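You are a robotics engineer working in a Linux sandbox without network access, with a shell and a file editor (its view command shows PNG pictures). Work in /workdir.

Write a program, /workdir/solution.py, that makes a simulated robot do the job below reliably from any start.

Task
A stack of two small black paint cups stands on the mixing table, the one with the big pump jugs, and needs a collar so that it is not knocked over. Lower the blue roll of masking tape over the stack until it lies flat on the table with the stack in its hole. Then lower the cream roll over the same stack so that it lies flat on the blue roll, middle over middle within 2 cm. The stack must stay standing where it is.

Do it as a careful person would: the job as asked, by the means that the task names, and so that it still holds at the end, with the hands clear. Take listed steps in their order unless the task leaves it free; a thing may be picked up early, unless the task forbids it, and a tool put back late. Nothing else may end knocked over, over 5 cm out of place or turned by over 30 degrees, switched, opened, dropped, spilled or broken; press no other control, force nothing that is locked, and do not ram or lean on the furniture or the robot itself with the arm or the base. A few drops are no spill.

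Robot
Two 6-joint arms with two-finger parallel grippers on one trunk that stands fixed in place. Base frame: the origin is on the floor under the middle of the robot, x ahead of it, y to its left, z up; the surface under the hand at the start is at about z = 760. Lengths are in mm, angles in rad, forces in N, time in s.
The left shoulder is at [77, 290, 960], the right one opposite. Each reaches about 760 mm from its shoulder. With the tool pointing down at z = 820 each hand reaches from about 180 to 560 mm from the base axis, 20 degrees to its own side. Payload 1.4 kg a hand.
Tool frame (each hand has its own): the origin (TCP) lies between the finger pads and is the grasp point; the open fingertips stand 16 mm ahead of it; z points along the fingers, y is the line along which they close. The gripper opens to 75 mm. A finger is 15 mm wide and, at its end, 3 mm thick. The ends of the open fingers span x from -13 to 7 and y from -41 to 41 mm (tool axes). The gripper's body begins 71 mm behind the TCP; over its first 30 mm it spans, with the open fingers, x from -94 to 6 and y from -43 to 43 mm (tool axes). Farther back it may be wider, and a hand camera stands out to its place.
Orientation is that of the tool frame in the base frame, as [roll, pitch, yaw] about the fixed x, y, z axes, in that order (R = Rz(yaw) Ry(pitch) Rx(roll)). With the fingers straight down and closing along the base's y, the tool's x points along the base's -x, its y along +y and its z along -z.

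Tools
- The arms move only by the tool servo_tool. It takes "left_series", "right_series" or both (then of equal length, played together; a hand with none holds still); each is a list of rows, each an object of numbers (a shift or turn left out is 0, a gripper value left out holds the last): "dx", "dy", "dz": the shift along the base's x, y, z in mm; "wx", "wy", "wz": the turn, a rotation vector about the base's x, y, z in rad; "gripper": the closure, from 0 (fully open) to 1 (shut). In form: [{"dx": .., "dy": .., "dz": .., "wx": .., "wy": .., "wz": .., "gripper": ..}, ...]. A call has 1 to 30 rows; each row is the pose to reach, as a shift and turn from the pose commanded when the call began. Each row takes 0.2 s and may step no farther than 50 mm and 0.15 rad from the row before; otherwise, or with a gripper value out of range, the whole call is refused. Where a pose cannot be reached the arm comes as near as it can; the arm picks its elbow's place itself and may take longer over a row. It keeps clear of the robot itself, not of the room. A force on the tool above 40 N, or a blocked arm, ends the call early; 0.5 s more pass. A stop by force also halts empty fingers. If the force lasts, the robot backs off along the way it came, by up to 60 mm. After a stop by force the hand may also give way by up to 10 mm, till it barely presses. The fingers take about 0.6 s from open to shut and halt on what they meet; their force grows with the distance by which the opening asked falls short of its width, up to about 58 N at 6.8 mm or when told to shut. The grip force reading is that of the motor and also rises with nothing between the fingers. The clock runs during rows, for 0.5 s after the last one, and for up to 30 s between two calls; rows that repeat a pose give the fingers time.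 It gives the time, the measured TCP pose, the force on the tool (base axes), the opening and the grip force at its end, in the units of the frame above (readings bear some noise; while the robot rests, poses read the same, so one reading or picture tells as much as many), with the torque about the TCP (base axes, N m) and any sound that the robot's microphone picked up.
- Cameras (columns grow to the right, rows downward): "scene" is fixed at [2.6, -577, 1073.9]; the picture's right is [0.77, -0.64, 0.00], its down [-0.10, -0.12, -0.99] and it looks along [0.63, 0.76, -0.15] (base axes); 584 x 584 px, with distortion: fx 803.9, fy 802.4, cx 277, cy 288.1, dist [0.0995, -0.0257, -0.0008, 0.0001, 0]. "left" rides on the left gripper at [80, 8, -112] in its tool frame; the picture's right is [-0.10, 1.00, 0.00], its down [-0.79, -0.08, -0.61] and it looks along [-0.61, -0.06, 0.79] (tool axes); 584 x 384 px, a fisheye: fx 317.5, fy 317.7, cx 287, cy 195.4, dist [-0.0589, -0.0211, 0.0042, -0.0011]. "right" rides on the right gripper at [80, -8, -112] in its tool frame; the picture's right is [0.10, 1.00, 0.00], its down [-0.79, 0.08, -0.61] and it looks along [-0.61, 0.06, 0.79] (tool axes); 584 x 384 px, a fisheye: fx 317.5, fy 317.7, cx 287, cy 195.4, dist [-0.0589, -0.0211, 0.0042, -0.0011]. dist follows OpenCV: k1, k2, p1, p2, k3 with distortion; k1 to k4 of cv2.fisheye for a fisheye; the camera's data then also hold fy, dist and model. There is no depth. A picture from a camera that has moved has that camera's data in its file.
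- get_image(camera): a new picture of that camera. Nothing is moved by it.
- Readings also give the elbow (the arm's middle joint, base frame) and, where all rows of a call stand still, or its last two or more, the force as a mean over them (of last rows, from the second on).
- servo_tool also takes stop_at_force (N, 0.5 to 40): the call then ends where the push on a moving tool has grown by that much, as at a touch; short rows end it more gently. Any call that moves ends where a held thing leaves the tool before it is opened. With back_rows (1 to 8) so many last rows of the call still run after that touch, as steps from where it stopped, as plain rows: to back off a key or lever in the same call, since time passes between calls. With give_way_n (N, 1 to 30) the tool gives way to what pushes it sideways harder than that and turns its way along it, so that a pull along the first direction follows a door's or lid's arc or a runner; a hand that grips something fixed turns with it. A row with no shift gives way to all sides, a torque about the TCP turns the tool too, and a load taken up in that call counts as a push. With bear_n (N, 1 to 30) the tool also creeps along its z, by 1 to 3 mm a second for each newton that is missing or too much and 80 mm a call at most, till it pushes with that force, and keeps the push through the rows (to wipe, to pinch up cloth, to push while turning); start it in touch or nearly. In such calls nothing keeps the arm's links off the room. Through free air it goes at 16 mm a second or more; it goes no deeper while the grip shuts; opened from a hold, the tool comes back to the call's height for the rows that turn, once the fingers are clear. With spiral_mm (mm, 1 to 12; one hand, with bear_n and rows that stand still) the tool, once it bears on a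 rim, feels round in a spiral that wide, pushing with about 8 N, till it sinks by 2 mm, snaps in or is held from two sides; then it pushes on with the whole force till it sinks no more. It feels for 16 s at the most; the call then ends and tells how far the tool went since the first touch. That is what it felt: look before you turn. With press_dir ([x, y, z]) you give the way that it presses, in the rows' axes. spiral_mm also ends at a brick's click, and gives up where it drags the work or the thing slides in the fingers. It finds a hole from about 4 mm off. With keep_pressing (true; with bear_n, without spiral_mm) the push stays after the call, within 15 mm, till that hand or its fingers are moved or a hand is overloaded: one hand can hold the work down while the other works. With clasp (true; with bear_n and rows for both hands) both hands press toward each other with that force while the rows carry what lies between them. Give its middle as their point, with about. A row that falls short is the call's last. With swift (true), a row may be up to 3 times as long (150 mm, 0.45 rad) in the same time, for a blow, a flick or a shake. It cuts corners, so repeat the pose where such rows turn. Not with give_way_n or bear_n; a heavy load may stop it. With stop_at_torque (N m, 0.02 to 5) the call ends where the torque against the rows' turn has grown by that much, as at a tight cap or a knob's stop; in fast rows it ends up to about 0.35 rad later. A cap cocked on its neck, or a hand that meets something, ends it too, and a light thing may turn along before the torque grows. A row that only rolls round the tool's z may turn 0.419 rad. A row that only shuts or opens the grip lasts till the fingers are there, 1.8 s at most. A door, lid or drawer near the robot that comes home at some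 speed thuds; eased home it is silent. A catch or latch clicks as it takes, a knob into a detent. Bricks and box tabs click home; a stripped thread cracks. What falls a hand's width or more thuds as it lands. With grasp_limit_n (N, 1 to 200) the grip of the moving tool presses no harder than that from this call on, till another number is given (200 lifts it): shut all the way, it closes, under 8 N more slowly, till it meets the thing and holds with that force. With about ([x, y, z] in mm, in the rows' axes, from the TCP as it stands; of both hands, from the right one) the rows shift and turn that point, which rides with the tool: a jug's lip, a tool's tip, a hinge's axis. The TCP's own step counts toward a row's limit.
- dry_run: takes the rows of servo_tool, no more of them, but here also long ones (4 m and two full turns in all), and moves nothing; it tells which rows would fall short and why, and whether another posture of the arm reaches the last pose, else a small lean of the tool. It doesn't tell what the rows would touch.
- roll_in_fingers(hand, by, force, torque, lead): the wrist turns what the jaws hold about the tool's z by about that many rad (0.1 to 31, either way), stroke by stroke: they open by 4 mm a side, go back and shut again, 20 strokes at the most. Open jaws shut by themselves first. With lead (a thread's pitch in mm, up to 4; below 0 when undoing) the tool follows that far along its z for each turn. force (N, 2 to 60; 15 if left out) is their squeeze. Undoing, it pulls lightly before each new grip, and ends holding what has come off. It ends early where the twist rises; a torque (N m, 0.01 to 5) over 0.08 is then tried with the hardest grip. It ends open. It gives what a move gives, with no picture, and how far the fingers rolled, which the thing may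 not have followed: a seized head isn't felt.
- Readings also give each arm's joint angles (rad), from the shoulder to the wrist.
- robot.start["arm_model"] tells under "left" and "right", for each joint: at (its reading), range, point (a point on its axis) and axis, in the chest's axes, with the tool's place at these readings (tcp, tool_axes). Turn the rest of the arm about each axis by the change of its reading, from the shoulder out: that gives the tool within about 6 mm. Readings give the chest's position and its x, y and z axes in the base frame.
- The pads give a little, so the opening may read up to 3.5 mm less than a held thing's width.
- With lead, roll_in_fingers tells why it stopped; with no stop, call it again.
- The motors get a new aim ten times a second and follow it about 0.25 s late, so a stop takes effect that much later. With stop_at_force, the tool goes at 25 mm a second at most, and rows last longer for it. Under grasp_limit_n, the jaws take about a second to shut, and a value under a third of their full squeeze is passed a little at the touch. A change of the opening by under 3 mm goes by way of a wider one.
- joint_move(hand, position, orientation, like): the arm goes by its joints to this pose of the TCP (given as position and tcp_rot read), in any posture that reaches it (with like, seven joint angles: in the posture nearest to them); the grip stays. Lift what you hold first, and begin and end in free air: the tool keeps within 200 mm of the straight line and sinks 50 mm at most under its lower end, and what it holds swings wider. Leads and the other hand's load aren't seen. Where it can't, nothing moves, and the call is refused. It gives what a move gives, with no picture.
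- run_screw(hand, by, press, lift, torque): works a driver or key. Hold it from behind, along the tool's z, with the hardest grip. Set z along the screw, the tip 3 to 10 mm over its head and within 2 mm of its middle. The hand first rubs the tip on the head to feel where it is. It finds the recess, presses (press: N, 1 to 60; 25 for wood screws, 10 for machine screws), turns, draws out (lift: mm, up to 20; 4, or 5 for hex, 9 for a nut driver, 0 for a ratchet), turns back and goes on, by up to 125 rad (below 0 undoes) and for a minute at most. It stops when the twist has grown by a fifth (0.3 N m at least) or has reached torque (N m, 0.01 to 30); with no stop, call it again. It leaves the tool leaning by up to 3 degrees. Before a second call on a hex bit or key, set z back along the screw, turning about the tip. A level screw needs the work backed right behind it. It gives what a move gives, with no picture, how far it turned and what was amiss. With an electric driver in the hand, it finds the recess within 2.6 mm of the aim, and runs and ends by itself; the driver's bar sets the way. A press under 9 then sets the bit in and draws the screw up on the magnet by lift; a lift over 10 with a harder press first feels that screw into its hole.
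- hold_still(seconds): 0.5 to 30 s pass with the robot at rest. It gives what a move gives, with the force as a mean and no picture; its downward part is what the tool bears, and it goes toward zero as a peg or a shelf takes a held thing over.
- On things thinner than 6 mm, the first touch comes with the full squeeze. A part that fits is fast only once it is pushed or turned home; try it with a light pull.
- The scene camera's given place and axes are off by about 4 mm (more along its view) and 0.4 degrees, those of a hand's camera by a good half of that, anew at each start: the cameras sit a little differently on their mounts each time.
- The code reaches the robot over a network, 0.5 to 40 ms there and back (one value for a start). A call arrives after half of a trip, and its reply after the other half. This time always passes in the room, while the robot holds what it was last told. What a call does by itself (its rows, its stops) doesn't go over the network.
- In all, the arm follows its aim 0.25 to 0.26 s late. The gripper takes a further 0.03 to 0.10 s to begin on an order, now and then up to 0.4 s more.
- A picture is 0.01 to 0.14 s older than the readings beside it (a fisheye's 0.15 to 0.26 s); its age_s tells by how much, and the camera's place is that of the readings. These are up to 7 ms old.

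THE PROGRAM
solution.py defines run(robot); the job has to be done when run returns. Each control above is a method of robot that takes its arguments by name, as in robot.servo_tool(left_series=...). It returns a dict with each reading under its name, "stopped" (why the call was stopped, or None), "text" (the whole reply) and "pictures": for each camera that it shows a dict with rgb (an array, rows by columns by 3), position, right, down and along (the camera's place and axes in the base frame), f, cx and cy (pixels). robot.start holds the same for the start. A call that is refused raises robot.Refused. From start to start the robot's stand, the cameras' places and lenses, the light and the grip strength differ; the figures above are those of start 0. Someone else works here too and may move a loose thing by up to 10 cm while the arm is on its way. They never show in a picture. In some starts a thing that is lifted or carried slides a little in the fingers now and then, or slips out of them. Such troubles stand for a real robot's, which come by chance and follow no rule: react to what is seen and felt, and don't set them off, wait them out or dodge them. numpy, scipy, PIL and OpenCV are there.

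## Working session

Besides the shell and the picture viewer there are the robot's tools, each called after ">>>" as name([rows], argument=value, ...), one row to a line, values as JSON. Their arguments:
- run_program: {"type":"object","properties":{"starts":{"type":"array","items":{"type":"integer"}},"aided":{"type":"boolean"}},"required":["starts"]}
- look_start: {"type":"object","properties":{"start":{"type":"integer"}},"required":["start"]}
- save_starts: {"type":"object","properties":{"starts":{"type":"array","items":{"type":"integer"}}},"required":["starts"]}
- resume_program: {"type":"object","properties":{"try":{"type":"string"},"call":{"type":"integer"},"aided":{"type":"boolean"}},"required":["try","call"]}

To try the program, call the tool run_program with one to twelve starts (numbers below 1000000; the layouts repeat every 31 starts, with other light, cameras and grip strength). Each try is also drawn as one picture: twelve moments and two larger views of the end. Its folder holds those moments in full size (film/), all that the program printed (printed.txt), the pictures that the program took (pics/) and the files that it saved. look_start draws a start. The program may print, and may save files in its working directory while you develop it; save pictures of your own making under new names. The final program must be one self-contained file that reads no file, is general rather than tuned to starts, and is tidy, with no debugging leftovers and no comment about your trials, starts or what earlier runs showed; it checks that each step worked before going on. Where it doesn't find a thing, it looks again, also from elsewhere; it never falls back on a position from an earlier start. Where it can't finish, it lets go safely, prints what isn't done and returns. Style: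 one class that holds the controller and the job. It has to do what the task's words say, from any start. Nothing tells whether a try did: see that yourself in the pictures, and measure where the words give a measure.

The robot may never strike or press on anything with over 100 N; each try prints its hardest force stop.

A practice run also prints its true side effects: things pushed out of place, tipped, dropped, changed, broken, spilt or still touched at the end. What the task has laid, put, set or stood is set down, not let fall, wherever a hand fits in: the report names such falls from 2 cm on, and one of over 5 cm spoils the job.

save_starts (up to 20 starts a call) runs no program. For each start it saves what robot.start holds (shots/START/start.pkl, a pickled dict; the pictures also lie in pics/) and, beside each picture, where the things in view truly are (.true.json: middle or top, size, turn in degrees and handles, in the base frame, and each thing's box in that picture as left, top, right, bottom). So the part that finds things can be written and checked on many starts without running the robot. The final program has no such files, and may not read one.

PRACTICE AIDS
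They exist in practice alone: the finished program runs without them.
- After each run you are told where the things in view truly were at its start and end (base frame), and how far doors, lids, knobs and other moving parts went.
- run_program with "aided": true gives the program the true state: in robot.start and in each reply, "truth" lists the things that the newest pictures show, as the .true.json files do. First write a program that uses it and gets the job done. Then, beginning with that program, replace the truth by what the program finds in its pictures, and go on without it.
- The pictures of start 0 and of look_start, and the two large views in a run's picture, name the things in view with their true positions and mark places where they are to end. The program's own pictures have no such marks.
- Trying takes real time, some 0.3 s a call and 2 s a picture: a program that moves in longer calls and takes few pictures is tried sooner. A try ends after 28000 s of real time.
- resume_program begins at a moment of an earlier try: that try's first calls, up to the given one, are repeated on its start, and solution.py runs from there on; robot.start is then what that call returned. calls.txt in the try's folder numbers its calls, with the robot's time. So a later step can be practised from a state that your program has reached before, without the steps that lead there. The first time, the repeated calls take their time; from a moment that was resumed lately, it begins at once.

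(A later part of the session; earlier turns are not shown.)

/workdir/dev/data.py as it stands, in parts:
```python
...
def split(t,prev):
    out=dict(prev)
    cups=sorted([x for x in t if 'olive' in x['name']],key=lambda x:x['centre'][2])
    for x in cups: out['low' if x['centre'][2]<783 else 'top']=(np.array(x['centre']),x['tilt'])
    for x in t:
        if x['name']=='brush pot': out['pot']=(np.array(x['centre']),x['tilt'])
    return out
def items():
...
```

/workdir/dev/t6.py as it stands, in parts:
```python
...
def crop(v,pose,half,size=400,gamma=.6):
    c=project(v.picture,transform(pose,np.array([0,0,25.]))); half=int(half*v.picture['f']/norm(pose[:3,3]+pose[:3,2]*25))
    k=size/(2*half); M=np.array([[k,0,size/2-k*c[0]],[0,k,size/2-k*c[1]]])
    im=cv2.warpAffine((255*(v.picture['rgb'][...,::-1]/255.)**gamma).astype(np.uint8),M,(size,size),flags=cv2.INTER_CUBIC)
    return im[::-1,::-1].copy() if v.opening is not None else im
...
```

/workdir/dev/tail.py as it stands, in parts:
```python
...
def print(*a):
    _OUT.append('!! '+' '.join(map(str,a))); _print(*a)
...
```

>>> run_program(starts=[50003,50006,50008,50009,50021,50022,50024,50025,50027,50030,50031,50033])

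```text
start 50003: the program ran to its end; ended at 182 s after 125 calls; force stops 0; side effects: none; picture: runs/027_start50003/film.png
truly, at the start (base frame, mm): masking tape middle [590.0, -10.0, 788.0], turned -90.0 degrees; mixing table top [665.0, -531.0, 760.0], turned -90.0 degrees; masking tape middle [620.0, 110.0, 788.0], turned -90.0 degrees; cup lid middle [440.0, -100.0, 809.0], turned -90.0 degrees; small cup of olive paint middle [440.0, -100.0, 796.0], turned -90.0 degrees; cup lid middle [440.0, -100.0, 784.0], turned -90.0 degrees; small cup of olive paint middle [440.0, -100.0, 771.0], turned -90.0 degrees; wide brush middle [583.0, -164.0, 873.0], turned -2.0 degrees; round brush middle [633.0, -137.0, 872.0], turned -122.0 degrees; flat brush middle [631.0, -194.0, 872.0], turned 119.0 degrees; brush pot middle [615.0, -165.0, 815.0], turned -90.0 degrees; small canvas middle [620.0, 50.0, 768.0], turned 0.0 degrees; stir stick middle [535.0, -390.0, 761.0], turned -88.0 degrees; mixing cup of coral paint middle [600.0, -360.0, 775.0], turned 67.0 degrees
truly, at the end (base frame, mm): masking tape middle [436.0, -104.0, 772.0], turned -99.0 degrees; mixing table top [665.0, -531.0, 760.0], turned -90.0 degrees; masking tape middle [435.0, -105.0, 797.0], turned -104.0 degrees; cup lid middle [440.0, -100.0, 809.0], turned -90.0 degrees; small cup of olive paint middle [440.0, -100.0, 796.0], turned -90.0 degrees; stir stick middle [535.0, -390.0, 761.0], turned -88.0 degrees; wide brush middle [583.0, -164.0, 873.0], turned -2.0 degrees; mixing cup of coral paint middle [600.0, -360.0, 775.0], turned 67.0 degrees; flat brush middle [631.0, -194.0, 872.0], turned 119.0 degrees; brush pot middle [615.0, -165.0, 815.0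], turned -90.0 degrees; round brush middle [633.0, -137.0, 872.0], turned -122.0 degrees; mixing cup of white paint middle [595.0, -520.0, 775.0], turned 179.0 degrees; mixing cup of blue paint middle [660.0, -280.0, 775.0], turned -12.0 degrees; mixing cup of yellow paint middle [655.0, -440.0, 775.0], turned -26.0 degrees
Done: both rolls lie flat round the stack.

start 50006: the program ran to its end; ended at 167 s after 104 calls; force stops 0; side effects: none; picture: runs/027_start50006/film.png
truly, at the start (base frame, mm): masking tape middle [590.0, -10.0, 788.0], turned -90.0 degrees; mixing table top [665.0, -531.0, 760.0], turned -90.0 degrees; masking tape middle [620.0, 110.0, 788.0], turned -90.0 degrees; cup lid middle [440.0, -100.0, 809.0], turned -90.0 degrees; small cup of olive paint middle [440.0, -100.0, 796.0], turned -90.0 degrees; small cup of olive paint middle [440.0, -100.0, 771.0], turned -90.0 degrees; wide brush middle [583.0, -164.0, 873.0], turned -2.0 degrees; round brush middle [633.0, -137.0, 872.0], turned -122.0 degrees; flat brush middle [631.0, -194.0, 872.0], turned 119.0 degrees; brush pot middle [615.0, -165.0, 815.0], turned -90.0 degrees; stir stick middle [535.0, -390.0, 761.0], turned -88.0 degrees; mixing cup of coral paint middle [600.0, -360.0, 775.0], turned 67.0 degrees; small canvas middle [620.0, 50.0, 768.0], turned 0.0 degrees; mixing cup of blue paint middle [660.0, -280.0, 775.0], turned -12.0 degrees
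truly, at the end (base frame, mm): masking tape middle [436.0, -106.0, 772.0], turned -98.0 degrees; mixing table top [665.0, -531.0, 760.0], turned -90.0 degrees; masking tape middle [440.0, -107.0, 797.0], turned -112.0 degrees; cup lid middle [440.0, -100.0, 809.0], turned -90.0 degrees; small cup of olive paint middle [440.0, -100.0, 796.0], turned -90.0 degrees; stir stick middle [535.0, -390.0, 761.0], turned -88.0 degrees; wide brush middle [583.0, -164.0, 873.0], turned -2.0 degrees; mixing cup of coral paint middle [600.0, -360.0, 775.0], turned 67.0 degrees; flat brush middle [631.0, -194.0, 872.0], turned 119.0 degrees; brush pot middle [615.0, -165.0, 815.0], turned -90.0 degrees; round brush middle [633.0, -137.0, 872.0], turned -122.0 degrees; mixing cup of white paint middle [595.0, -520.0, 775.0], turned 179.0 degrees; mixing cup of blue paint middle [660.0, -280.0, 775.0], turned -12.0 degrees; mixing cup of yellow paint middle [655.0, -440.0, 775.0], turned -26.0 degrees
Done: both rolls lie flat round the stack.

start 50008: the program ran to its end; ended at 157 s after 106 calls; force stops 0; side effects: none; picture: runs/027_start50008/film.png
truly, at the start (base frame, mm): masking tape middle [540.0, -10.0, 788.0], turned -90.0 degrees; mixing table top [615.0, -531.0, 760.0], turned -90.0 degrees; masking tape middle [570.0, 110.0, 788.0], turned -90.0 degrees; cup lid middle [390.0, -100.0, 809.0], turned -90.0 degrees; small cup of olive paint middle [390.0, -100.0, 796.0], turned -90.0 degrees; cup lid middle [390.0, -100.0, 784.0], turned -90.0 degrees; small cup of olive paint middle [390.0, -100.0, 771.0], turned -90.0 degrees; wide brush middle [533.0, -164.0, 873.0], turned -2.0 degrees; round brush middle [583.0, -137.0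, 872.0], turned -122.0 degrees; flat brush middle [581.0, -194.0, 872.0], turned 119.0 degrees; brush pot middle [565.0, -165.0, 815.0], turned -90.0 degrees; small canvas middle [570.0, 50.0, 768.0], turned 0.0 degrees; stir stick middle [485.0, -390.0, 761.0], turned -88.0 degrees; mixing cup of coral paint middle [550.0, -360.0, 775.0], turned 67.0 degrees; mixing cup of blue paint middle [610.0, -280.0, 775.0], turned -12.0 degrees
truly, at the end (base frame, mm): masking tape middle [384.0, -105.0, 772.0], turned -97.0 degrees; mixing table top [615.0, -531.0, 760.0], turned -90.0 degrees; masking tape middle [387.0, -103.0, 797.0], turned -124.0 degrees; stir stick middle [485.0, -390.0, 761.0], turned -88.0 degrees; cup lid middle [390.0, -100.0, 809.0], turned -90.0 degrees; wide brush middle [533.0, -164.0, 873.0], turned -2.0 degrees; small cup of olive paint middle [390.0, -100.0, 796.0], turned -90.0 degrees; mixing cup of coral paint middle [550.0, -360.0, 775.0], turned 67.0 degrees; flat brush middle [581.0, -194.0, 872.0], turned 119.0 degrees; round brush middle [583.0, -137.0, 872.0], turned -122.0 degrees; brush pot middle [565.0, -165.0, 815.0], turned -90.0 degrees; mixing cup of white paint middle [545.0, -520.0, 775.0], turned 179.0 degrees; mixing cup of blue paint middle [610.0, -280.0, 775.0], turned -12.0 degrees; mixing cup of yellow paint middle [605.0, -440.0, 775.0], turned -26.0 degrees; water cup middle [550.0, -625.0, 803.0], turned -90.0 degrees; cup lid middle [674.0, 478.0, 822.0], turned 4.0 degrees
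Done: both rolls lie flat round the stack.

start 50009: the program ran to its end; ended at 156 s after 104 calls; force stops 0; side effects: none; picture: runs/027_start50009/film.png
truly, at the start (base frame, mm): masking tape middle [590.0, -10.0, 788.0], turned -90.0 degrees; mixing table top [665.0, -531.0, 760.0], turned -90.0 degrees; masking tape middle [620.0, 110.0, 788.0], turned -90.0 degrees; cup lid middle [440.0, -100.0, 809.0], turned -90.0 degrees; small cup of olive paint middle [440.0, -100.0, 796.0], turned -90.0 degrees; cup lid middle [440.0, -100.0, 784.0], turned -90.0 degrees; small cup of olive paint middle [440.0, -100.0, 771.0], turned -90.0 degrees; wide brush middle [583.0, -164.0, 873.0], turned -2.0 degrees; flat brush middle [631.0, -194.0, 872.0], turned 119.0 degrees; round brush middle [633.0, -137.0, 872.0], turned -122.0 degrees; brush pot middle [615.0, -165.0, 815.0], turned -90.0 degrees; small canvas middle [620.0, 50.0, 768.0], turned 0.0 degrees; stir stick middle [535.0, -390.0, 761.0], turned -88.0 degrees; mixing cup of coral paint middle [600.0, -360.0, 775.0], turned 67.0 degrees; mixing cup of blue paint middle [660.0, -280.0, 775.0], turned -12.0 degrees
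truly, at the end (base frame, mm): masking tape middle [435.0, -108.0, 772.0], turned -103.0 degrees; mixing table top [665.0, -531.0, 760.0], turned -90.0 degrees; masking tape middle [443.0, -104.0, 797.0], turned -106.0 degrees; cup lid middle [442.0, -99.0, 809.0], turned -89.0 degrees; small cup of olive paint middle [442.0, -99.0, 796.0], turned -89.0 degrees; stir stick middle [535.0, -390.0, 761.0], turned -88.0 degrees; wide brush middle [583.0, -164.0, 873.0], turned -2.0 degrees; mixing cup of coral paint middle [600.0, -360.0, 775.0], turned 67.0 degrees; flat brush middle [631.0, -194.0, 872.0], turned 119.0 degrees; brush pot middle [615.0, -165.0, 815.0], turned -90.0 degrees; round brush middle [633.0, -137.0, 872.0], turned -122.0 degrees; mixing cup of white paint middle [595.0, -520.0, 775.0], turned 179.0 degrees; mixing cup of blue paint middle [660.0, -280.0, 775.0], turned -12.0 degrees; mixing cup of yellow paint middle [655.0, -440.0, 775.0], turned -26.0 degrees
Done: both rolls lie flat round the stack.

start 50021: the program ran to its end; ended at 160 s after 110 calls; force stops 0; side effects: none; picture: runs/027_start50021/film.png
truly, at the start (base frame, mm): masking tape middle [590.0, -10.0, 788.0], turned -90.0 degrees; mixing table top [665.0, -531.0, 760.0], turned -90.0 degrees; masking tape middle [620.0, 110.0, 788.0], turned -90.0 degrees; cup lid middle [440.0, -100.0, 809.0], turned -90.0 degrees; small cup of olive paint middle [440.0, -100.0, 796.0], turned -90.0 degrees; cup lid middle [440.0, -100.0, 784.0], turned -90.0 degrees; small cup of olive paint middle [440.0, -100.0, 771.0], turned -90.0 degrees; wide brush middle [583.0, -164.0, 873.0], turned -2.0 degrees; round brush middle [633.0, -137.0,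 872.0], turned -122.0 degrees; flat brush middle [631.0, -194.0, 872.0], turned 119.0 degrees; brush pot middle [615.0, -165.0, 815.0], turned -90.0 degrees; small canvas middle [620.0, 50.0, 768.0], turned 0.0 degrees; stir stick middle [535.0, -390.0, 761.0], turned -88.0 degrees; mixing cup of coral paint middle [600.0, -360.0, 775.0], turned 67.0 degrees; mixing cup of blue paint middle [660.0, -280.0, 775.0], turned -12.0 degrees
truly, at the end (base frame, mm): masking tape middle [437.0, -106.0, 772.0], turned -99.0 degrees; mixing table top [665.0, -531.0, 760.0], turned -90.0 degrees; masking tape middle [442.0, -103.0, 797.0], turned -115.0 degrees; cup lid middle [441.0, -99.0, 809.0], turned -90.0 degrees; small cup of olive paint middle [441.0, -99.0, 796.0], turned -90.0 degrees; stir stick middle [535.0, -390.0, 761.0], turned -88.0 degrees; wide brush middle [583.0, -164.0, 873.0], turned -2.0 degrees; mixing cup of coral paint middle [600.0, -360.0, 775.0], turned 67.0 degrees; flat brush middle [631.0, -194.0, 872.0], turned 119.0 degrees; brush pot middle [615.0, -165.0, 815.0], turned -90.0 degrees; round brush middle [633.0, -137.0, 872.0], turned -122.0 degrees; mixing cup of white paint middle [595.0, -520.0, 775.0], turned 179.0 degrees; mixing cup of blue paint middle [660.0, -280.0, 775.0], turned -12.0 degrees; mixing cup of yellow paint middle [655.0, -440.0, 775.0], turned -26.0 degrees
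Done: both rolls lie flat round the stack.

start 50022: the program ran to its end; ended at 161 s after 107 calls; force stops 0; side effects: none; picture: runs/027_start50022/film.png
truly, at the start (base frame, mm): masking tape middle [540.0, -60.0, 788.0], turned -90.0 degrees; mixing table top [615.0, -581.0, 760.0], turned -90.0 degrees; masking tape middle [570.0, 60.0, 788.0], turned -90.0 degrees; cup lid middle [390.0, -150.0, 809.0], turned -90.0 degrees; small cup of olive paint middle [390.0, -150.0, 796.0], turned -90.0 degrees; cup lid middle [390.0, -150.0, 784.0], turned -90.0 degrees; small cup of olive paint middle [390.0, -150.0, 771.0], turned -90.0 degrees; wide brush middle [533.0, -214.0, 873.0], turned -2.0 degrees; round brush middle [583.0, -187.0, 872.0], turned -122.0 degrees; flat brush middle [581.0, -244.0, 872.0], turned 119.0 degrees; small canvas middle [570.0, 0.0, 768.0], turned 0.0 degrees; brush pot middle [565.0, -215.0, 815.0], turned -90.0 degrees; stir stick middle [485.0, -440.0, 761.0], turned -88.0 degrees; mixing cup of coral paint middle [550.0, -410.0, 775.0], turned 67.0 degrees; mixing cup of blue paint middle [610.0, -330.0, 775.0], turned -12.0 degrees
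truly, at the end (base frame, mm): masking tape middle [383.0, -155.0, 772.0], turned -96.0 degrees; mixing table top [615.0, -581.0, 760.0], turned -90.0 degrees; masking tape middle [385.0, -153.0, 797.0], turned -117.0 degrees; cup lid middle [390.0, -150.0, 809.0], turned -90.0 degrees; small cup of olive paint middle [390.0, -150.0, 796.0], turned -90.0 degrees; wide brush middle [533.0, -214.0, 873.0], turned -2.0 degrees; stir stick middle [485.0, -440.0, 761.0], turned -88.0 degrees; flat brush middle [581.0, -244.0, 872.0], turned 119.0 degrees; mixing cup of coral paint middle [550.0, -410.0, 775.0], turned 67.0 degrees; round brush middle [583.0, -187.0, 872.0], turned -122.0 degrees; brush pot middle [565.0, -215.0, 815.0], turned -90.0 degrees; mixing cup of blue paint middle [610.0, -330.0, 775.0], turned -12.0 degrees; mixing cup of white paint middle [545.0, -570.0, 775.0], turned 179.0 degrees; mixing cup of yellow paint middle [605.0, -490.0, 775.0], turned -26.0 degrees; cup lid middle [674.0, 428.0, 822.0], turned 4.0 degrees; cup of black paint middle [674.0, 428.0, 806.0], turned 4.0 degrees
Done: both rolls lie flat round the stack.

start 50024: the program ran to its end; ended at 165 s after 104 calls; force stops 0; side effects: none; picture: runs/027_start50024/film.png
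truly, at the start (base frame, mm): masking tape middle [540.0, -60.0, 788.0], turned -90.0 degrees; mixing table top [615.0, -581.0, 760.0], turned -90.0 degrees; masking tape middle [570.0, 60.0, 788.0], turned -90.0 degrees; cup lid middle [390.0, -150.0, 809.0], turned -90.0 degrees; small cup of olive paint middle [390.0, -150.0, 796.0], turned -90.0 degrees; cup lid middle [390.0, -150.0, 784.0], turned -90.0 degrees; small cup of olive paint middle [390.0, -150.0, 771.0], turned -90.0 degrees; wide brush middle [533.0, -214.0, 873.0], turned -2.0 degrees; round brush middle [583.0, -187.0, 872.0], turned -122.0 degrees; flat brush middle [581.0, -244.0, 872.0], turned 119.0 degrees; brush pot middle [565.0, -215.0, 815.0], turned -90.0 degrees; small canvas middle [570.0, 0.0, 768.0], turned 0.0 degrees; stir stick middle [485.0, -440.0, 761.0], turned -88.0 degrees; mixing cup of blue paint middle [610.0, -330.0, 775.0], turned -12.0 degrees; mixing cup of coral paint middle [550.0, -410.0, 775.0], turned 67.0 degrees; portion cup middle [710.0, 70.0, 775.0], turned 139.0 degrees
truly, at the end (base frame, mm): masking tape middle [387.0, -159.0, 772.0], turned -110.0 degrees; mixing table top [615.0, -581.0, 760.0], turned -90.0 degrees; masking tape middle [390.0, -157.0, 797.0], turned -125.0 degrees; cup lid middle [391.0, -150.0, 809.0], turned -88.0 degrees; small cup of olive paint middle [391.0, -150.0, 796.0], turned -88.0 degrees; wide brush middle [533.0, -214.0, 873.0], turned -2.0 degrees; stir stick middle [485.0, -440.0, 761.0], turned -88.0 degrees; flat brush middle [581.0, -244.0, 872.0], turned 119.0 degrees; round brush middle [583.0, -187.0, 872.0], turned -122.0 degrees; mixing cup of coral paint middle [550.0, -410.0, 775.0], turned 67.0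 degrees; brush pot middle [565.0, -215.0, 815.0], turned -90.0 degrees; mixing cup of blue paint middle [610.0, -330.0, 775.0], turned -12.0 degrees; mixing cup of white paint middle [545.0, -570.0, 775.0], turned 179.0 degrees; mixing cup of yellow paint middle [605.0, -490.0, 775.0], turned -26.0 degrees; cup lid middle [674.0, 428.0, 822.0], turned 4.0 degrees; cup of black paint middle [674.0, 428.0, 806.0], turned 4.0 degrees
Done: both rolls lie flat round the stack.

start 50025: the program ran to its end; ended at 152 s after 106 calls; force stops 0; side effects: none; picture: runs/027_start50025/film.png
truly, at the start (base frame, mm): masking tape middle [540.0, -10.0, 788.0], turned -90.0 degrees; mixing table top [615.0, -531.0, 760.0], turned -90.0 degrees; masking tape middle [570.0, 110.0, 788.0], turned -90.0 degrees; cup lid middle [390.0, -100.0, 809.0], turned -90.0 degrees; small cup of olive paint middle [390.0, -100.0, 796.0], turned -90.0 degrees; cup lid middle [390.0, -100.0, 784.0], turned -90.0 degrees; small cup of olive paint middle [390.0, -100.0, 771.0], turned -90.0 degrees; wide brush middle [533.0, -164.0, 873.0], turned -2.0 degrees; round brush middle [583.0, -137.0, 872.0], turned -122.0 degrees; flat brush middle [581.0, -194.0, 872.0], turned 119.0 degrees; brush pot middle [565.0, -165.0, 815.0], turned -90.0 degrees; small canvas middle [570.0, 50.0, 768.0], turned 0.0 degrees; stir stick middle [485.0, -390.0, 761.0], turned -88.0 degrees; mixing cup of blue paint middle [610.0, -280.0, 775.0], turned -12.0 degrees; mixing cup of coral paint middle [550.0, -360.0, 775.0], turned 67.0 degrees; portion cup middle [710.0, 120.0, 775.0], turned 139.0 degrees
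truly, at the end (base frame, mm): masking tape middle [385.0, -108.0, 772.0], turned -96.0 degrees; mixing table top [615.0, -531.0, 760.0], turned -90.0 degrees; masking tape middle [389.0, -105.0, 797.0], turned -119.0 degrees; stir stick middle [485.0, -390.0, 761.0], turned -88.0 degrees; cup lid middle [390.0, -100.0, 809.0], turned -90.0 degrees; wide brush middle [533.0, -164.0, 873.0], turned -2.0 degrees; small cup of olive paint middle [390.0, -100.0, 796.0], turned -90.0 degrees; flat brush middle [581.0, -194.0, 872.0], turned 119.0 degrees; mixing cup of coral paint middle [550.0, -360.0, 775.0], turned 67.0 degrees; round brush middle [583.0, -137.0, 872.0], turned -122.0 degrees; brush pot middle [565.0, -165.0, 815.0], turned -90.0 degrees; mixing cup of white paint middle [545.0, -520.0, 775.0], turned 179.0 degrees; mixing cup of blue paint middle [610.0, -280.0, 775.0], turned -12.0 degrees; mixing cup of yellow paint middle [605.0, -440.0, 775.0], turned -26.0 degrees; water cup middle [550.0, -625.0, 803.0], turned -90.0 degrees; cup lid middle [674.0, 478.0, 822.0], turned 4.0 degrees
Done: both rolls lie flat round the stack.

start 50027: the program ran to its end; ended at 155 s after 106 calls; force stops 0; side effects: none; picture: runs/027_start50027/film.png
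truly, at the start (base frame, mm): masking tape middle [540.0, -10.0, 788.0], turned -90.0 degrees; mixing table top [615.0, -531.0, 760.0], turned -90.0 degrees; masking tape middle [570.0, 110.0, 788.0], turned -90.0 degrees; cup lid middle [390.0, -100.0, 809.0], turned -90.0 degrees; small cup of olive paint middle [390.0, -100.0, 796.0], turned -90.0 degrees; cup lid middle [390.0, -100.0, 784.0], turned -90.0 degrees; small cup of olive paint middle [390.0, -100.0, 771.0], turned -90.0 degrees; wide brush middle [533.0, -164.0, 873.0], turned -2.0 degrees; flat brush middle [581.0, -194.0, 872.0], turned 119.0 degrees; round brush middle [583.0, -137.0, 872.0], turned -122.0 degrees; small canvas middle [570.0, 50.0, 768.0], turned 0.0 degrees; brush pot middle [565.0, -165.0, 815.0], turned -90.0 degrees; stir stick middle [485.0, -390.0, 761.0], turned -88.0 degrees; mixing cup of coral paint middle [550.0, -360.0, 775.0], turned 67.0 degrees; mixing cup of blue paint middle [610.0, -280.0, 775.0], turned -12.0 degrees; portion cup middle [710.0, 120.0, 775.0], turned 139.0 degrees
truly, at the end (base frame, mm): masking tape middle [382.0, -107.0, 772.0], turned -105.0 degrees; mixing table top [615.0, -531.0, 760.0], turned -90.0 degrees; masking tape middle [388.0, -105.0, 797.0], turned -124.0 degrees; stir stick middle [485.0, -390.0, 761.0], turned -88.0 degrees; cup lid middle [390.0, -100.0, 809.0], turned -90.0 degrees; wide brush middle [533.0, -164.0, 873.0], turned -2.0 degrees; small cup of olive paint middle [390.0, -100.0, 796.0], turned -90.0 degrees; flat brush middle [581.0, -194.0, 872.0], turned 119.0 degrees; mixing cup of coral paint middle [550.0, -360.0, 775.0], turned 67.0 degrees; round brush middle [583.0, -137.0, 872.0], turned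 -122.0 degrees; brush pot middle [565.0, -165.0, 815.0], turned -90.0 degrees; mixing cup of white paint middle [545.0, -520.0, 775.0], turned 179.0 degrees; mixing cup of blue paint middle [610.0, -280.0, 775.0], turned -12.0 degrees; mixing cup of yellow paint middle [605.0, -440.0, 775.0], turned -26.0 degrees; water cup middle [550.0, -625.0, 803.0], turned -90.0 degrees
Done: both rolls lie flat round the stack.

start 50030: the program ran to its end; ended at 156 s after 106 calls; force stops 0; side effects: none; picture: runs/027_start50030/film.png
truly, at the start (base frame, mm): masking tape middle [540.0, -10.0, 788.0], turned -90.0 degrees; mixing table top [615.0, -531.0, 760.0], turned -90.0 degrees; masking tape middle [570.0, 110.0, 788.0], turned -90.0 degrees; cup lid middle [390.0, -100.0, 809.0], turned -90.0 degrees; small cup of olive paint middle [390.0, -100.0, 796.0], turned -90.0 degrees; cup lid middle [390.0, -100.0, 784.0], turned -90.0 degrees; small cup of olive paint middle [390.0, -100.0, 771.0], turned -90.0 degrees; wide brush middle [533.0, -164.0, 873.0], turned -2.0 degrees; round brush middle [583.0, -137.0, 872.0], turned -122.0 degrees; flat brush middle [581.0, -194.0, 872.0], turned 119.0 degrees; brush pot middle [565.0, -165.0, 815.0], turned -90.0 degrees; stir stick middle [485.0, -390.0, 761.0], turned -88.0 degrees; small canvas middle [570.0, 50.0, 768.0], turned 0.0 degrees; mixing cup of coral paint middle [550.0, -360.0, 775.0], turned 67.0 degrees; mixing cup of blue paint middle [610.0, -280.0, 775.0], turned -12.0 degrees
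truly, at the end (base frame, mm): masking tape middle [382.0, -102.0, 772.0], turned -92.0 degrees; mixing table top [615.0, -531.0, 760.0], turned -90.0 degrees; masking tape middle [386.0, -101.0, 797.0], turned -124.0 degrees; stir stick middle [485.0, -390.0, 761.0], turned -88.0 degrees; cup lid middle [390.0, -100.0, 809.0], turned -90.0 degrees; wide brush middle [533.0, -164.0, 873.0], turned -2.0 degrees; small cup of olive paint middle [390.0, -100.0, 796.0], turned -90.0 degrees; mixing cup of coral paint middle [550.0, -360.0, 775.0], turned 67.0 degrees; flat brush middle [581.0, -194.0, 872.0], turned 119.0 degrees; round brush middle [583.0, -137.0, 872.0], turned -122.0 degrees; brush pot middle [565.0, -165.0, 815.0], turned -90.0 degrees; mixing cup of white paint middle [545.0, -520.0, 775.0], turned 179.0 degrees; mixing cup of blue paint middle [610.0, -280.0, 775.0], turned -12.0 degrees; mixing cup of yellow paint middle [605.0, -440.0, 775.0], turned -26.0 degrees; water cup middle [550.0, -625.0, 803.0], turned -90.0 degrees
Done: both rolls lie flat round the stack.

start 50031: the program ran to its end; ended at 156 s after 104 calls; force stops 0; side effects: none; picture: runs/027_start50031/film.png
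truly, at the start (base frame, mm): masking tape middle [540.0, -10.0, 788.0], turned -90.0 degrees; mixing table top [615.0, -531.0, 760.0], turned -90.0 degrees; masking tape middle [570.0, 110.0, 788.0], turned -90.0 degrees; cup lid middle [390.0, -100.0, 809.0], turned -90.0 degrees; small cup of olive paint middle [390.0, -100.0, 796.0], turned -90.0 degrees; cup lid middle [390.0, -100.0, 784.0], turned -90.0 degrees; small cup of olive paint middle [390.0, -100.0, 771.0], turned -90.0 degrees; wide brush middle [533.0, -164.0, 873.0], turned -2.0 degrees; round brush middle [583.0, -137.0, 872.0], turned -122.0 degrees; flat brush middle [581.0, -194.0, 872.0], turned 119.0 degrees; brush pot middle [565.0, -165.0, 815.0], turned -90.0 degrees; small canvas middle [570.0, 50.0, 768.0], turned 0.0 degrees; stir stick middle [485.0, -390.0, 761.0], turned -88.0 degrees; mixing cup of coral paint middle [550.0, -360.0, 775.0], turned 67.0 degrees; mixing cup of blue paint middle [610.0, -280.0, 775.0], turned -12.0 degrees; portion cup middle [710.0, 120.0, 775.0], turned 139.0 degrees
truly, at the end (base frame, mm): masking tape middle [385.0, -107.0, 772.0], turned -100.0 degrees; mixing table top [615.0, -531.0, 760.0], turned -90.0 degrees; masking tape middle [387.0, -106.0, 797.0], turned -118.0 degrees; cup lid middle [390.0, -100.0, 809.0], turned -90.0 degrees; stir stick middle [485.0, -390.0, 761.0], turned -88.0 degrees; small cup of olive paint middle [390.0, -100.0, 796.0], turned -90.0 degrees; wide brush middle [533.0, -164.0, 873.0], turned -2.0 degrees; flat brush middle [581.0, -194.0, 872.0], turned 119.0 degrees; mixing cup of coral paint middle [550.0, -360.0, 775.0], turned 67.0 degrees; round brush middle [583.0, -137.0, 872.0], turned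 -122.0 degrees; brush pot middle [565.0, -165.0, 815.0], turned -90.0 degrees; mixing cup of white paint middle [545.0, -520.0, 775.0], turned 179.0 degrees; mixing cup of blue paint middle [610.0, -280.0, 775.0], turned -12.0 degrees; mixing cup of yellow paint middle [605.0, -440.0, 775.0], turned -26.0 degrees; water cup middle [550.0, -625.0, 803.0], turned -90.0 degrees
Done: both rolls lie flat round the stack.

start 50033: the program ran to its end; ended at 157 s after 106 calls; force stops 0; side effects: none; picture: runs/027_start50033/film.png
truly, at the start (base frame, mm): masking tape middle [540.0, -10.0, 788.0], turned -90.0 degrees; mixing table top [615.0, -531.0, 760.0], turned -90.0 degrees; masking tape middle [570.0, 110.0, 788.0], turned -90.0 degrees; cup lid middle [390.0, -100.0, 809.0], turned -90.0 degrees; small cup of olive paint middle [390.0, -100.0, 796.0], turned -90.0 degrees; cup lid middle [390.0, -100.0, 784.0], turned -90.0 degrees; small cup of olive paint middle [390.0, -100.0, 771.0], turned -90.0 degrees; wide brush middle [533.0, -164.0, 873.0], turned -2.0 degrees; round brush middle [583.0, -137.0, 872.0], turned -122.0 degrees; flat brush middle [581.0, -194.0, 872.0], turned 119.0 degrees; brush pot middle [565.0, -165.0, 815.0], turned -90.0 degrees; small canvas middle [570.0, 50.0, 768.0], turned 0.0 degrees; stir stick middle [485.0, -390.0, 761.0], turned -88.0 degrees; mixing cup of blue paint middle [610.0, -280.0, 775.0], turned -12.0 degrees; mixing cup of coral paint middle [550.0, -360.0, 775.0], turned 67.0 degrees; cup lid middle [715.0, -130.0, 791.0], turned -167.0 degrees
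truly, at the end (base frame, mm): masking tape middle [383.0, -105.0, 772.0], turned -101.0 degrees; mixing table top [615.0, -531.0, 760.0], turned -90.0 degrees; masking tape middle [385.0, -103.0, 797.0], turned -123.0 degrees; stir stick middle [485.0, -390.0, 761.0], turned -88.0 degrees; cup lid middle [390.0, -100.0, 809.0], turned -90.0 degrees; wide brush middle [533.0, -164.0, 873.0], turned -2.0 degrees; small cup of olive paint middle [390.0, -100.0, 796.0], turned -90.0 degrees; flat brush middle [581.0, -194.0, 872.0], turned 119.0 degrees; mixing cup of coral paint middle [550.0, -360.0, 775.0], turned 67.0 degrees; round brush middle [583.0, -137.0, 872.0], turned -122.0 degrees; brush pot middle [565.0, -165.0, 815.0], turned -90.0 degrees; mixing cup of white paint middle [545.0, -520.0, 775.0], turned 179.0 degrees; mixing cup of blue paint middle [610.0, -280.0, 775.0], turned -12.0 degrees; mixing cup of yellow paint middle [605.0, -440.0, 775.0], turned -26.0 degrees; water cup middle [550.0, -625.0, 803.0], turned -90.0 degrees; cup lid middle [674.0, 478.0, 822.0], turned 4.0 degrees
Done: both rolls lie flat round the stack.
```

View /workdir/runs/027_start50003/film.png

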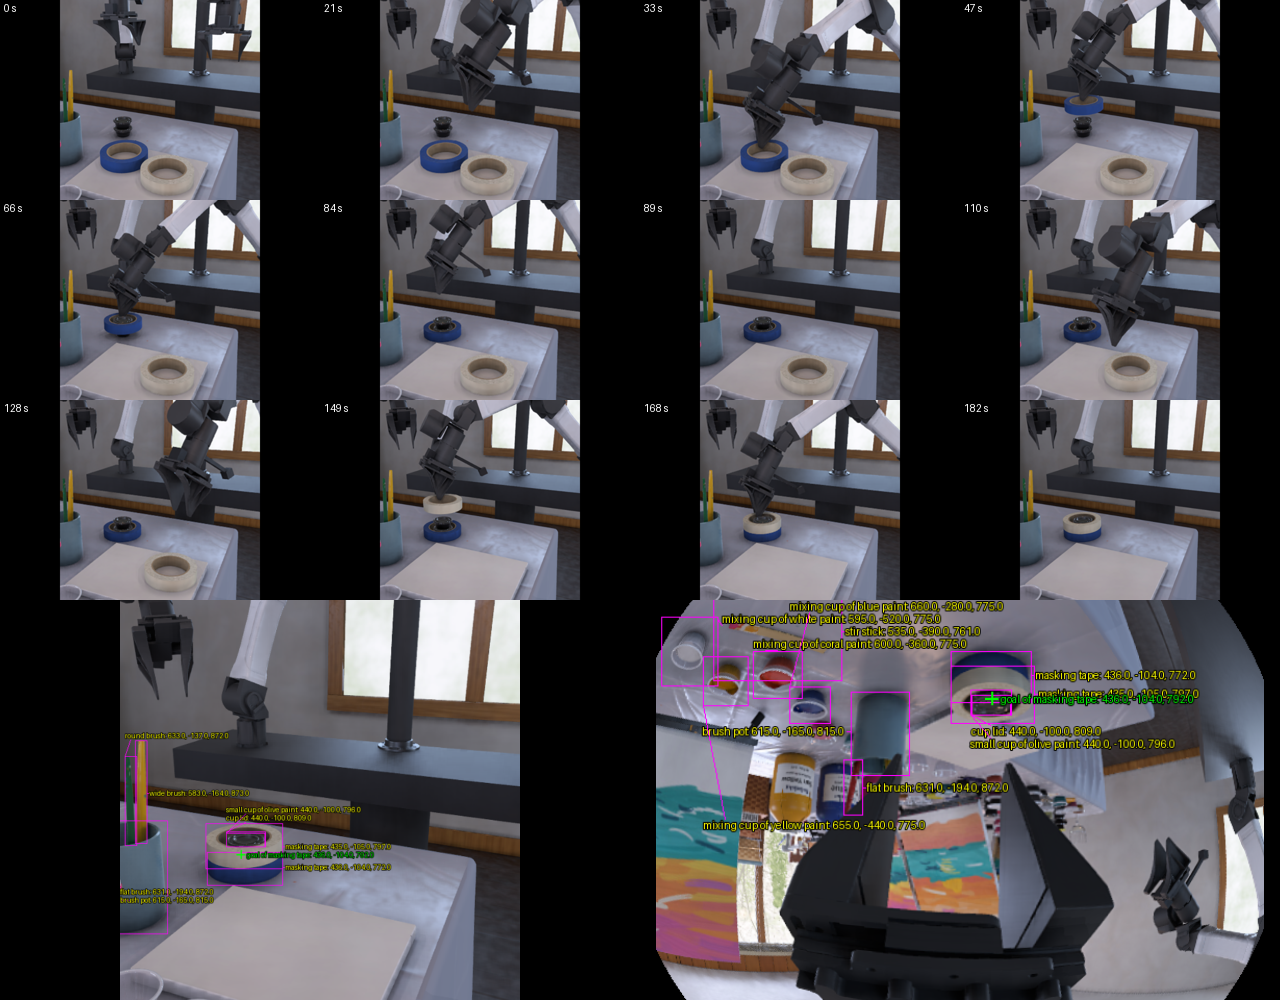

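View /workdir/runs/027_start50021/film.png

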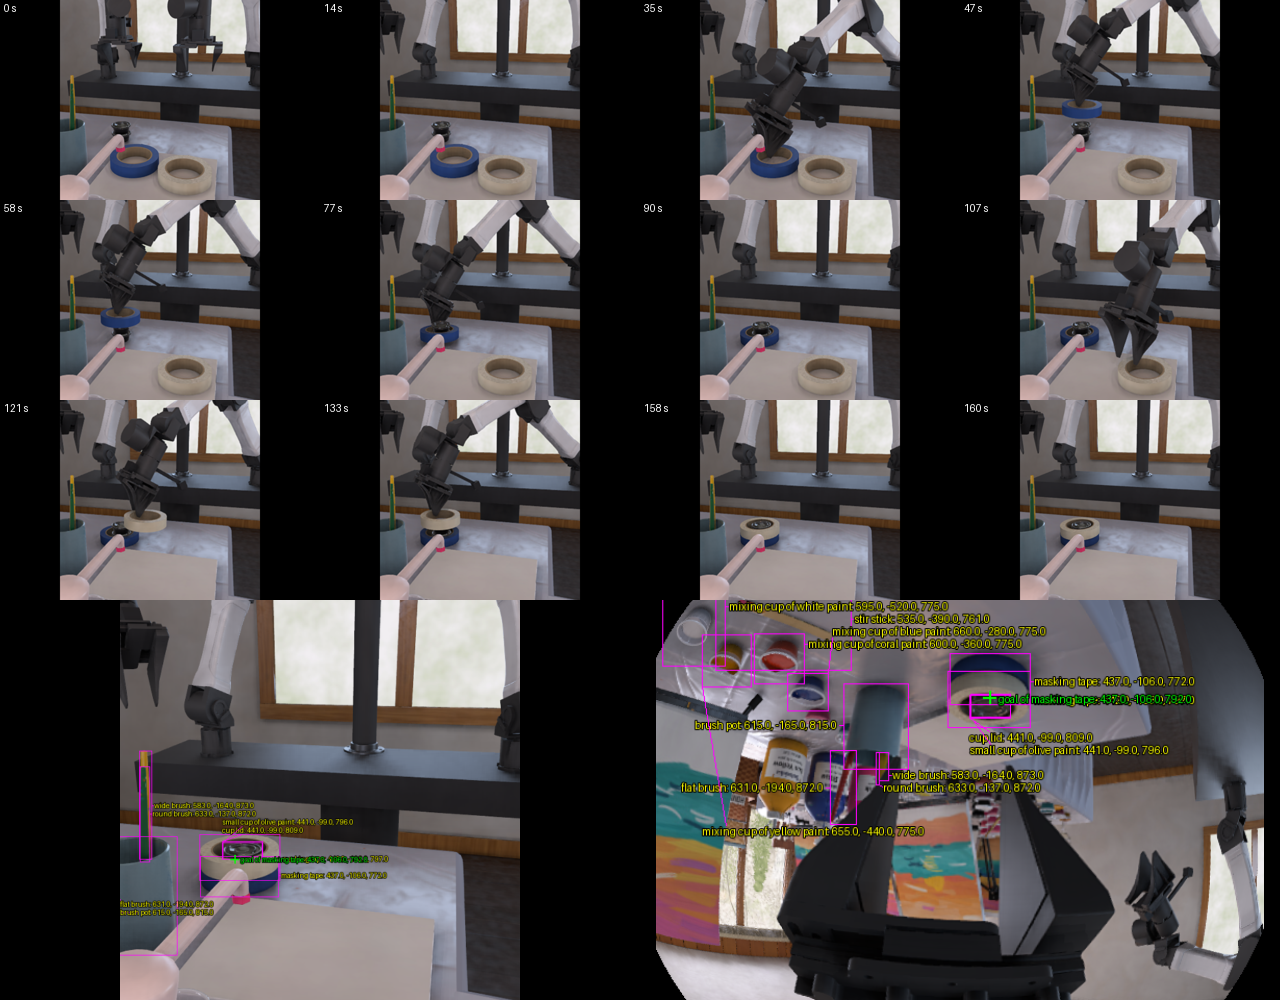

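```bash
cd /workdir && ls runs/027_start50003 && cut -c1-170 runs/027_start50003/calls.txt
```

```text
calls.txt
film
film.png
pics
printed.txt
solution.py
1 4.4 s servo_tool
2 4.4 s get_image
3 9.2 s get_image
4 12.7 s get_image
5 20.9 s servo_tool
6 20.9 s get_image
7 23.7 s servo_tool
8 23.7 s get_image
9 26.1 s servo_tool
10 26.1 s get_image
11 28.7 s servo_tool
12 28.7 s get_image
13 31.0 s servo_tool
14 31.0 s get_image
15 33.3 s servo_tool
16 35.5 s servo_tool
17 36.8 s servo_tool
18 36.8 s get_image
19 40.0 s servo_tool
20 40.0 s get_image
21 43.0 s servo_tool
22 43.0 s get_image
23 45.4 s get_image
24 46.6 s get_image
25 48.5 s servo_tool
26 48.5 s get_image
27 52.1 s servo_tool
28 52.1 s get_image
29 55.2 s servo_tool
30 55.2 s get_image
31 56.9 s servo_tool
32 56.9 s get_image
33 58.6 s servo_tool
34 58.6 s get_image
35 62.1 s servo_tool
36 62.1 s get_image
37 65.5 s servo_tool
38 65.5 s get_image
39 67.4 s servo_tool
40 67.4 s get_image
41 69.3 s servo_tool
42 69.3 s get_image
43 71.4 s servo_tool
44 71.4 s get_image
45 72.8 s servo_tool
46 74.0 s servo_tool
47 75.7 s servo_tool
48 77.2 s servo_tool
49 78.5 s servo_tool
50 79.6 s servo_tool
51 81.7 s servo_tool
52 81.7 s get_image
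53 83.8 s servo_tool
54 89.1 s servo_tool
55 89.1 s get_image
56 89.7 s get_image
57 90.8 s get_image
58 96.9 s servo_tool
59 96.9 s get_image
60 99.0 s servo_tool
61 99.0 s get_image
62 101.4 s servo_tool
63 101.4 s get_image
64 103.7 s servo_tool
65 103.7 s get_image
66 105.8 s servo_tool
67 105.8 s get_image
68 107.7 s servo_tool
69 110.0 s servo_tool
70 111.3 s servo_tool
71 112.5 s servo_tool
72 113.6 s servo_tool
73 113.6 s get_image
74 116.4 s servo_tool
75 120.9 s servo_tool
76 120.9 s get_image
77 121.5 s get_image
78 122.8 s get_image
79 128.3 s servo_tool
80 128.3 s get_image
81 130.5 s servo_tool
82 130.5 s get_image
83 132.4 s servo_tool
84 132.4 s get_image
85 134.3 s servo_tool
86 134.3 s get_image
87 136.3 s servo_tool
88 136.3 s get_image
89 138.3 s servo_tool
90 140.4 s servo_tool
91 141.7 s servo_tool
92 141.7 s get_image
93 145.3 s servo_tool
94 145.4 s get_image
95 147.9 s servo_tool
96 147.9 s get_image
97 148.8 s get_image
98 149.5 s get_image
99 151.1 s servo_tool
100 151.1 s get_image
101 152.9 s servo_tool
102 152.9 s get_image
103 154.7 s servo_tool
104 154.7 s get_image
105 156.4 s servo_tool
106 156.4 s get_image
107 158.1 s servo_tool
108 158.1 s get_image
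109 160.0 s servo_tool
110 160.0 s get_image
111 161.6 s servo_tool
112 161.6 s get_image
113 163.4 s servo_tool
114 164.5 s servo_tool
115 166.2 s servo_tool
116 167.5 s servo_tool
117 168.8 s servo_tool
118 169.9 s servo_tool
119 171.4 s servo_tool
120 171.4 s get_image
121 173.2 s servo_tool
122 178.5 s servo_tool
123 178.5 s get_image
124 179.0 s get_image
125 181.7 s get_image
```

```bash
cd /workdir && python3 - <<'E'
import numpy as np, glob
from PIL import Image, ImageDraw
R={50003:((436,-104),(435,-105),(440,-100),(440,-100)),50006:((436,-106),(440,-107),(440,-100),(440,-100)),
50008:((384,-105),(387,-103),(390,-100),(390,-100)),50009:((435,-108),(443,-104),(442,-99),(440,-100)),
50021:((437,-106),(442,-103),(441,-99),(440,-100)),50022:((383,-155),(385,-153),(390,-150),(390,-150)),
50024:((387,-159),(390,-157),(391,-150),(390,-150)),50025:((385,-108),(389,-105),(390,-100),(390,-100)),
50027:((382,-107),(388,-105),(390,-100),(390,-100)),50030:((382,-102),(386,-101),(390,-100),(390,-100)),
50031:((385,-107),(387,-106),(390,-100),(390,-100)),50033:((383,-105),(385,-103),(390,-100),(390,-100))}
n=lambda a,b: np.hypot(a[0]-b[0],a[1]-b[1])
sheet=Image.new('RGB',(4*400,3*400))
for i,(s,(b,c,t,t0)) in enumerate(R.items()):
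    calls=open(f'runs/027_start{s}/calls.txt').read().split('\n')
    print(s,'cream-blue %.1f'%n(b,c),'blue-stack %.1f'%n(b,t0),'top cup moved %.1f'%n(t,t0))
    im=Image.open(f'runs/027_start{s}/film.png').crop((120,600,520,1000))
    ImageDraw.Draw(im).text((5,5),str(s),fill='red')
    sheet.paste(im,(400*(i%4),400*(i//4)))
sheet.save('dev/ends_027.png')
print(sorted(glob.glob('runs/027_start50003/pics/*.png'))[28:40])
E
cmp solution.py runs/027_start50003/solution.py && echo same; cp solution.py dev/final_v5.py
```

```text
50003 cream-blue 1.4 blue-stack 5.7 top cup moved 0.0
50006 cream-blue 4.1 blue-stack 7.2 top cup moved 0.0
50008 cream-blue 3.6 blue-stack 7.8 top cup moved 0.0
50009 cream-blue 8.9 blue-stack 9.4 top cup moved 2.2
50021 cream-blue 5.8 blue-stack 6.7 top cup moved 1.4
50022 cream-blue 2.8 blue-stack 8.6 top cup moved 0.0
50024 cream-blue 3.6 blue-stack 9.5 top cup moved 1.0
50025 cream-blue 5.0 blue-stack 9.4 top cup moved 0.0
50027 cream-blue 6.3 blue-stack 10.6 top cup moved 0.0
50030 cream-blue 4.1 blue-stack 8.2 top cup moved 0.0
50031 cream-blue 2.2 blue-stack 8.6 top cup moved 0.0
50033 cream-blue 2.8 blue-stack 8.6 top cup moved 0.0
['runs/027_start50003/pics/069_left.png', 'runs/027_start50003/pics/070_right.png', 'runs/027_start50003/pics/073_left.png', 'runs/027_start50003/pics/075_left.png', 'runs/027_start50003/pics/077_left.png', 'runs/027_start50003/pics/080_left.png', 'runs/027_start50003/pics/082_left.png', 'runs/027_start50003/pics/089_left.png', 'runs/027_start50003/pics/093_scene.png', 'runs/027_start50003/pics/094_left.png', 'runs/027_start50003/pics/095_right.png', 'runs/027_start50003/pics/098_left.png']
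same
```

View /workdir/dev/ends_027.png

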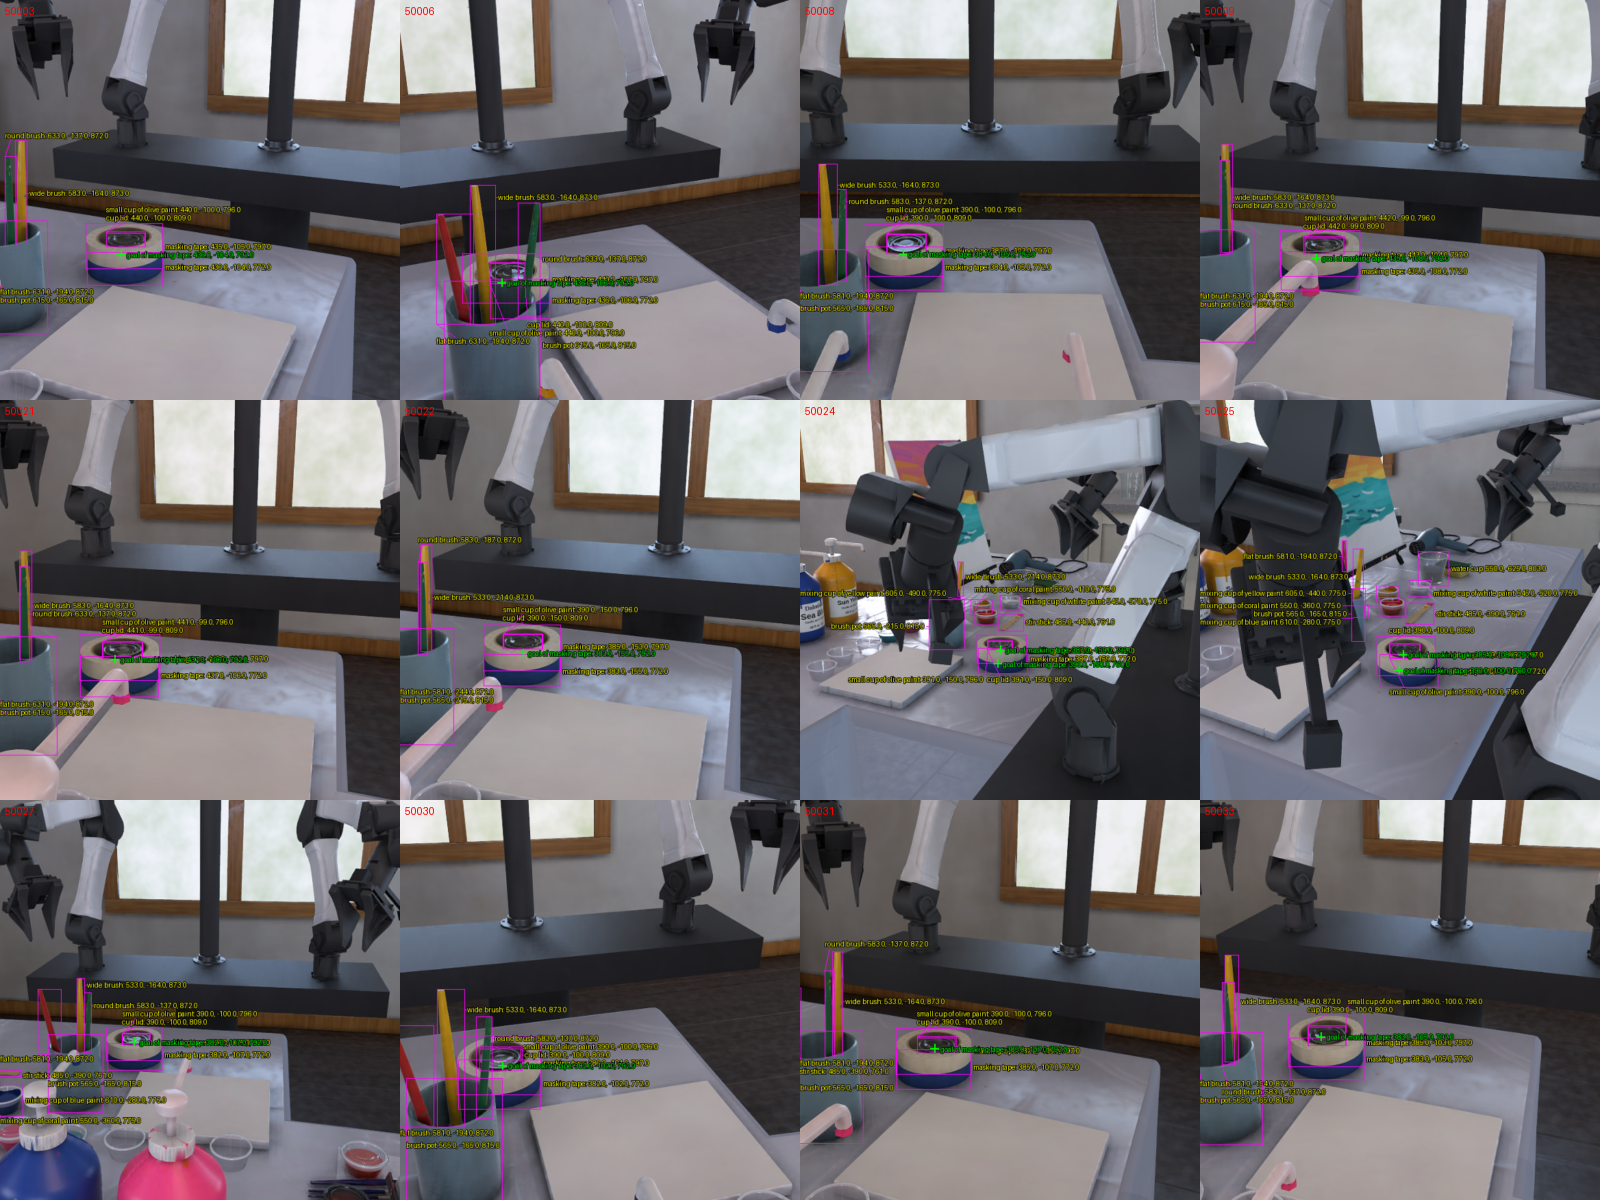

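```bash
cd /workdir && python3 - <<'E'
from PIL import Image
import glob
fs=['runs/027_start50003/pics/082_left.png','runs/027_start50003/pics/089_left.png']
film=sorted(glob.glob('runs/027_start50003/film/*'))
print(film)
sheet=Image.new('RGB',(1168,384))
for i,f in enumerate(fs): sheet.paste(Image.open(f).convert('RGB'),(584*i,0))
sheet.save('dev/slip_50003.png')
E
```

```text
['runs/027_start50003/film/00_0s.png', 'runs/027_start50003/film/01_21s.png', 'runs/027_start50003/film/02_33s.png', 'runs/027_start50003/film/03_47s.png', 'runs/027_start50003/film/04_66s.png', 'runs/027_start50003/film/05_84s.png', 'runs/027_start50003/film/06_89s.png', 'runs/027_start50003/film/07_110s.png', 'runs/027_start50003/film/08_128s.png', 'runs/027_start50003/film/09_149s.png', 'runs/027_start50003/film/10_168s.png', 'runs/027_start50003/film/11_182s.png']
```

View /workdir/dev/slip_50003.png

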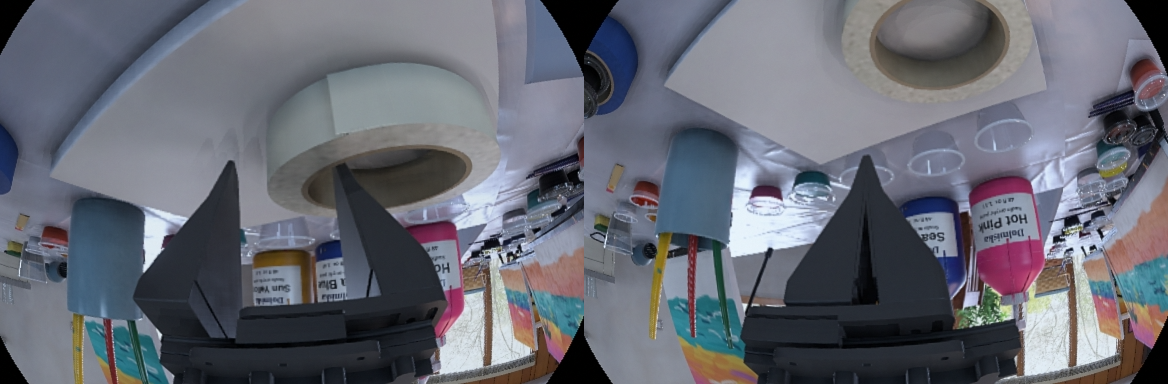

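>>> run_program(starts=[61417,72538,83659,94771,135892,246913,357024,468145,579266,680387,791408,902529])

```text
start 61417: the simulator could not run this start; take another

start 72538: the simulator could not run this start; take another

start 83659: the simulator could not run this start; take another

start 94771: the simulator could not run this start; take another

start 135892: the simulator could not run this start; take another

start 246913: the simulator could not run this start; take another

start 357024: the simulator could not run this start; take another

start 468145: the simulator could not run this start; take another

start 579266: the simulator could not run this start; take another

start 680387: the simulator could not run this start; take another

start 791408: the simulator could not run this start; take another

start 902529: the simulator could not run this start; take another
```

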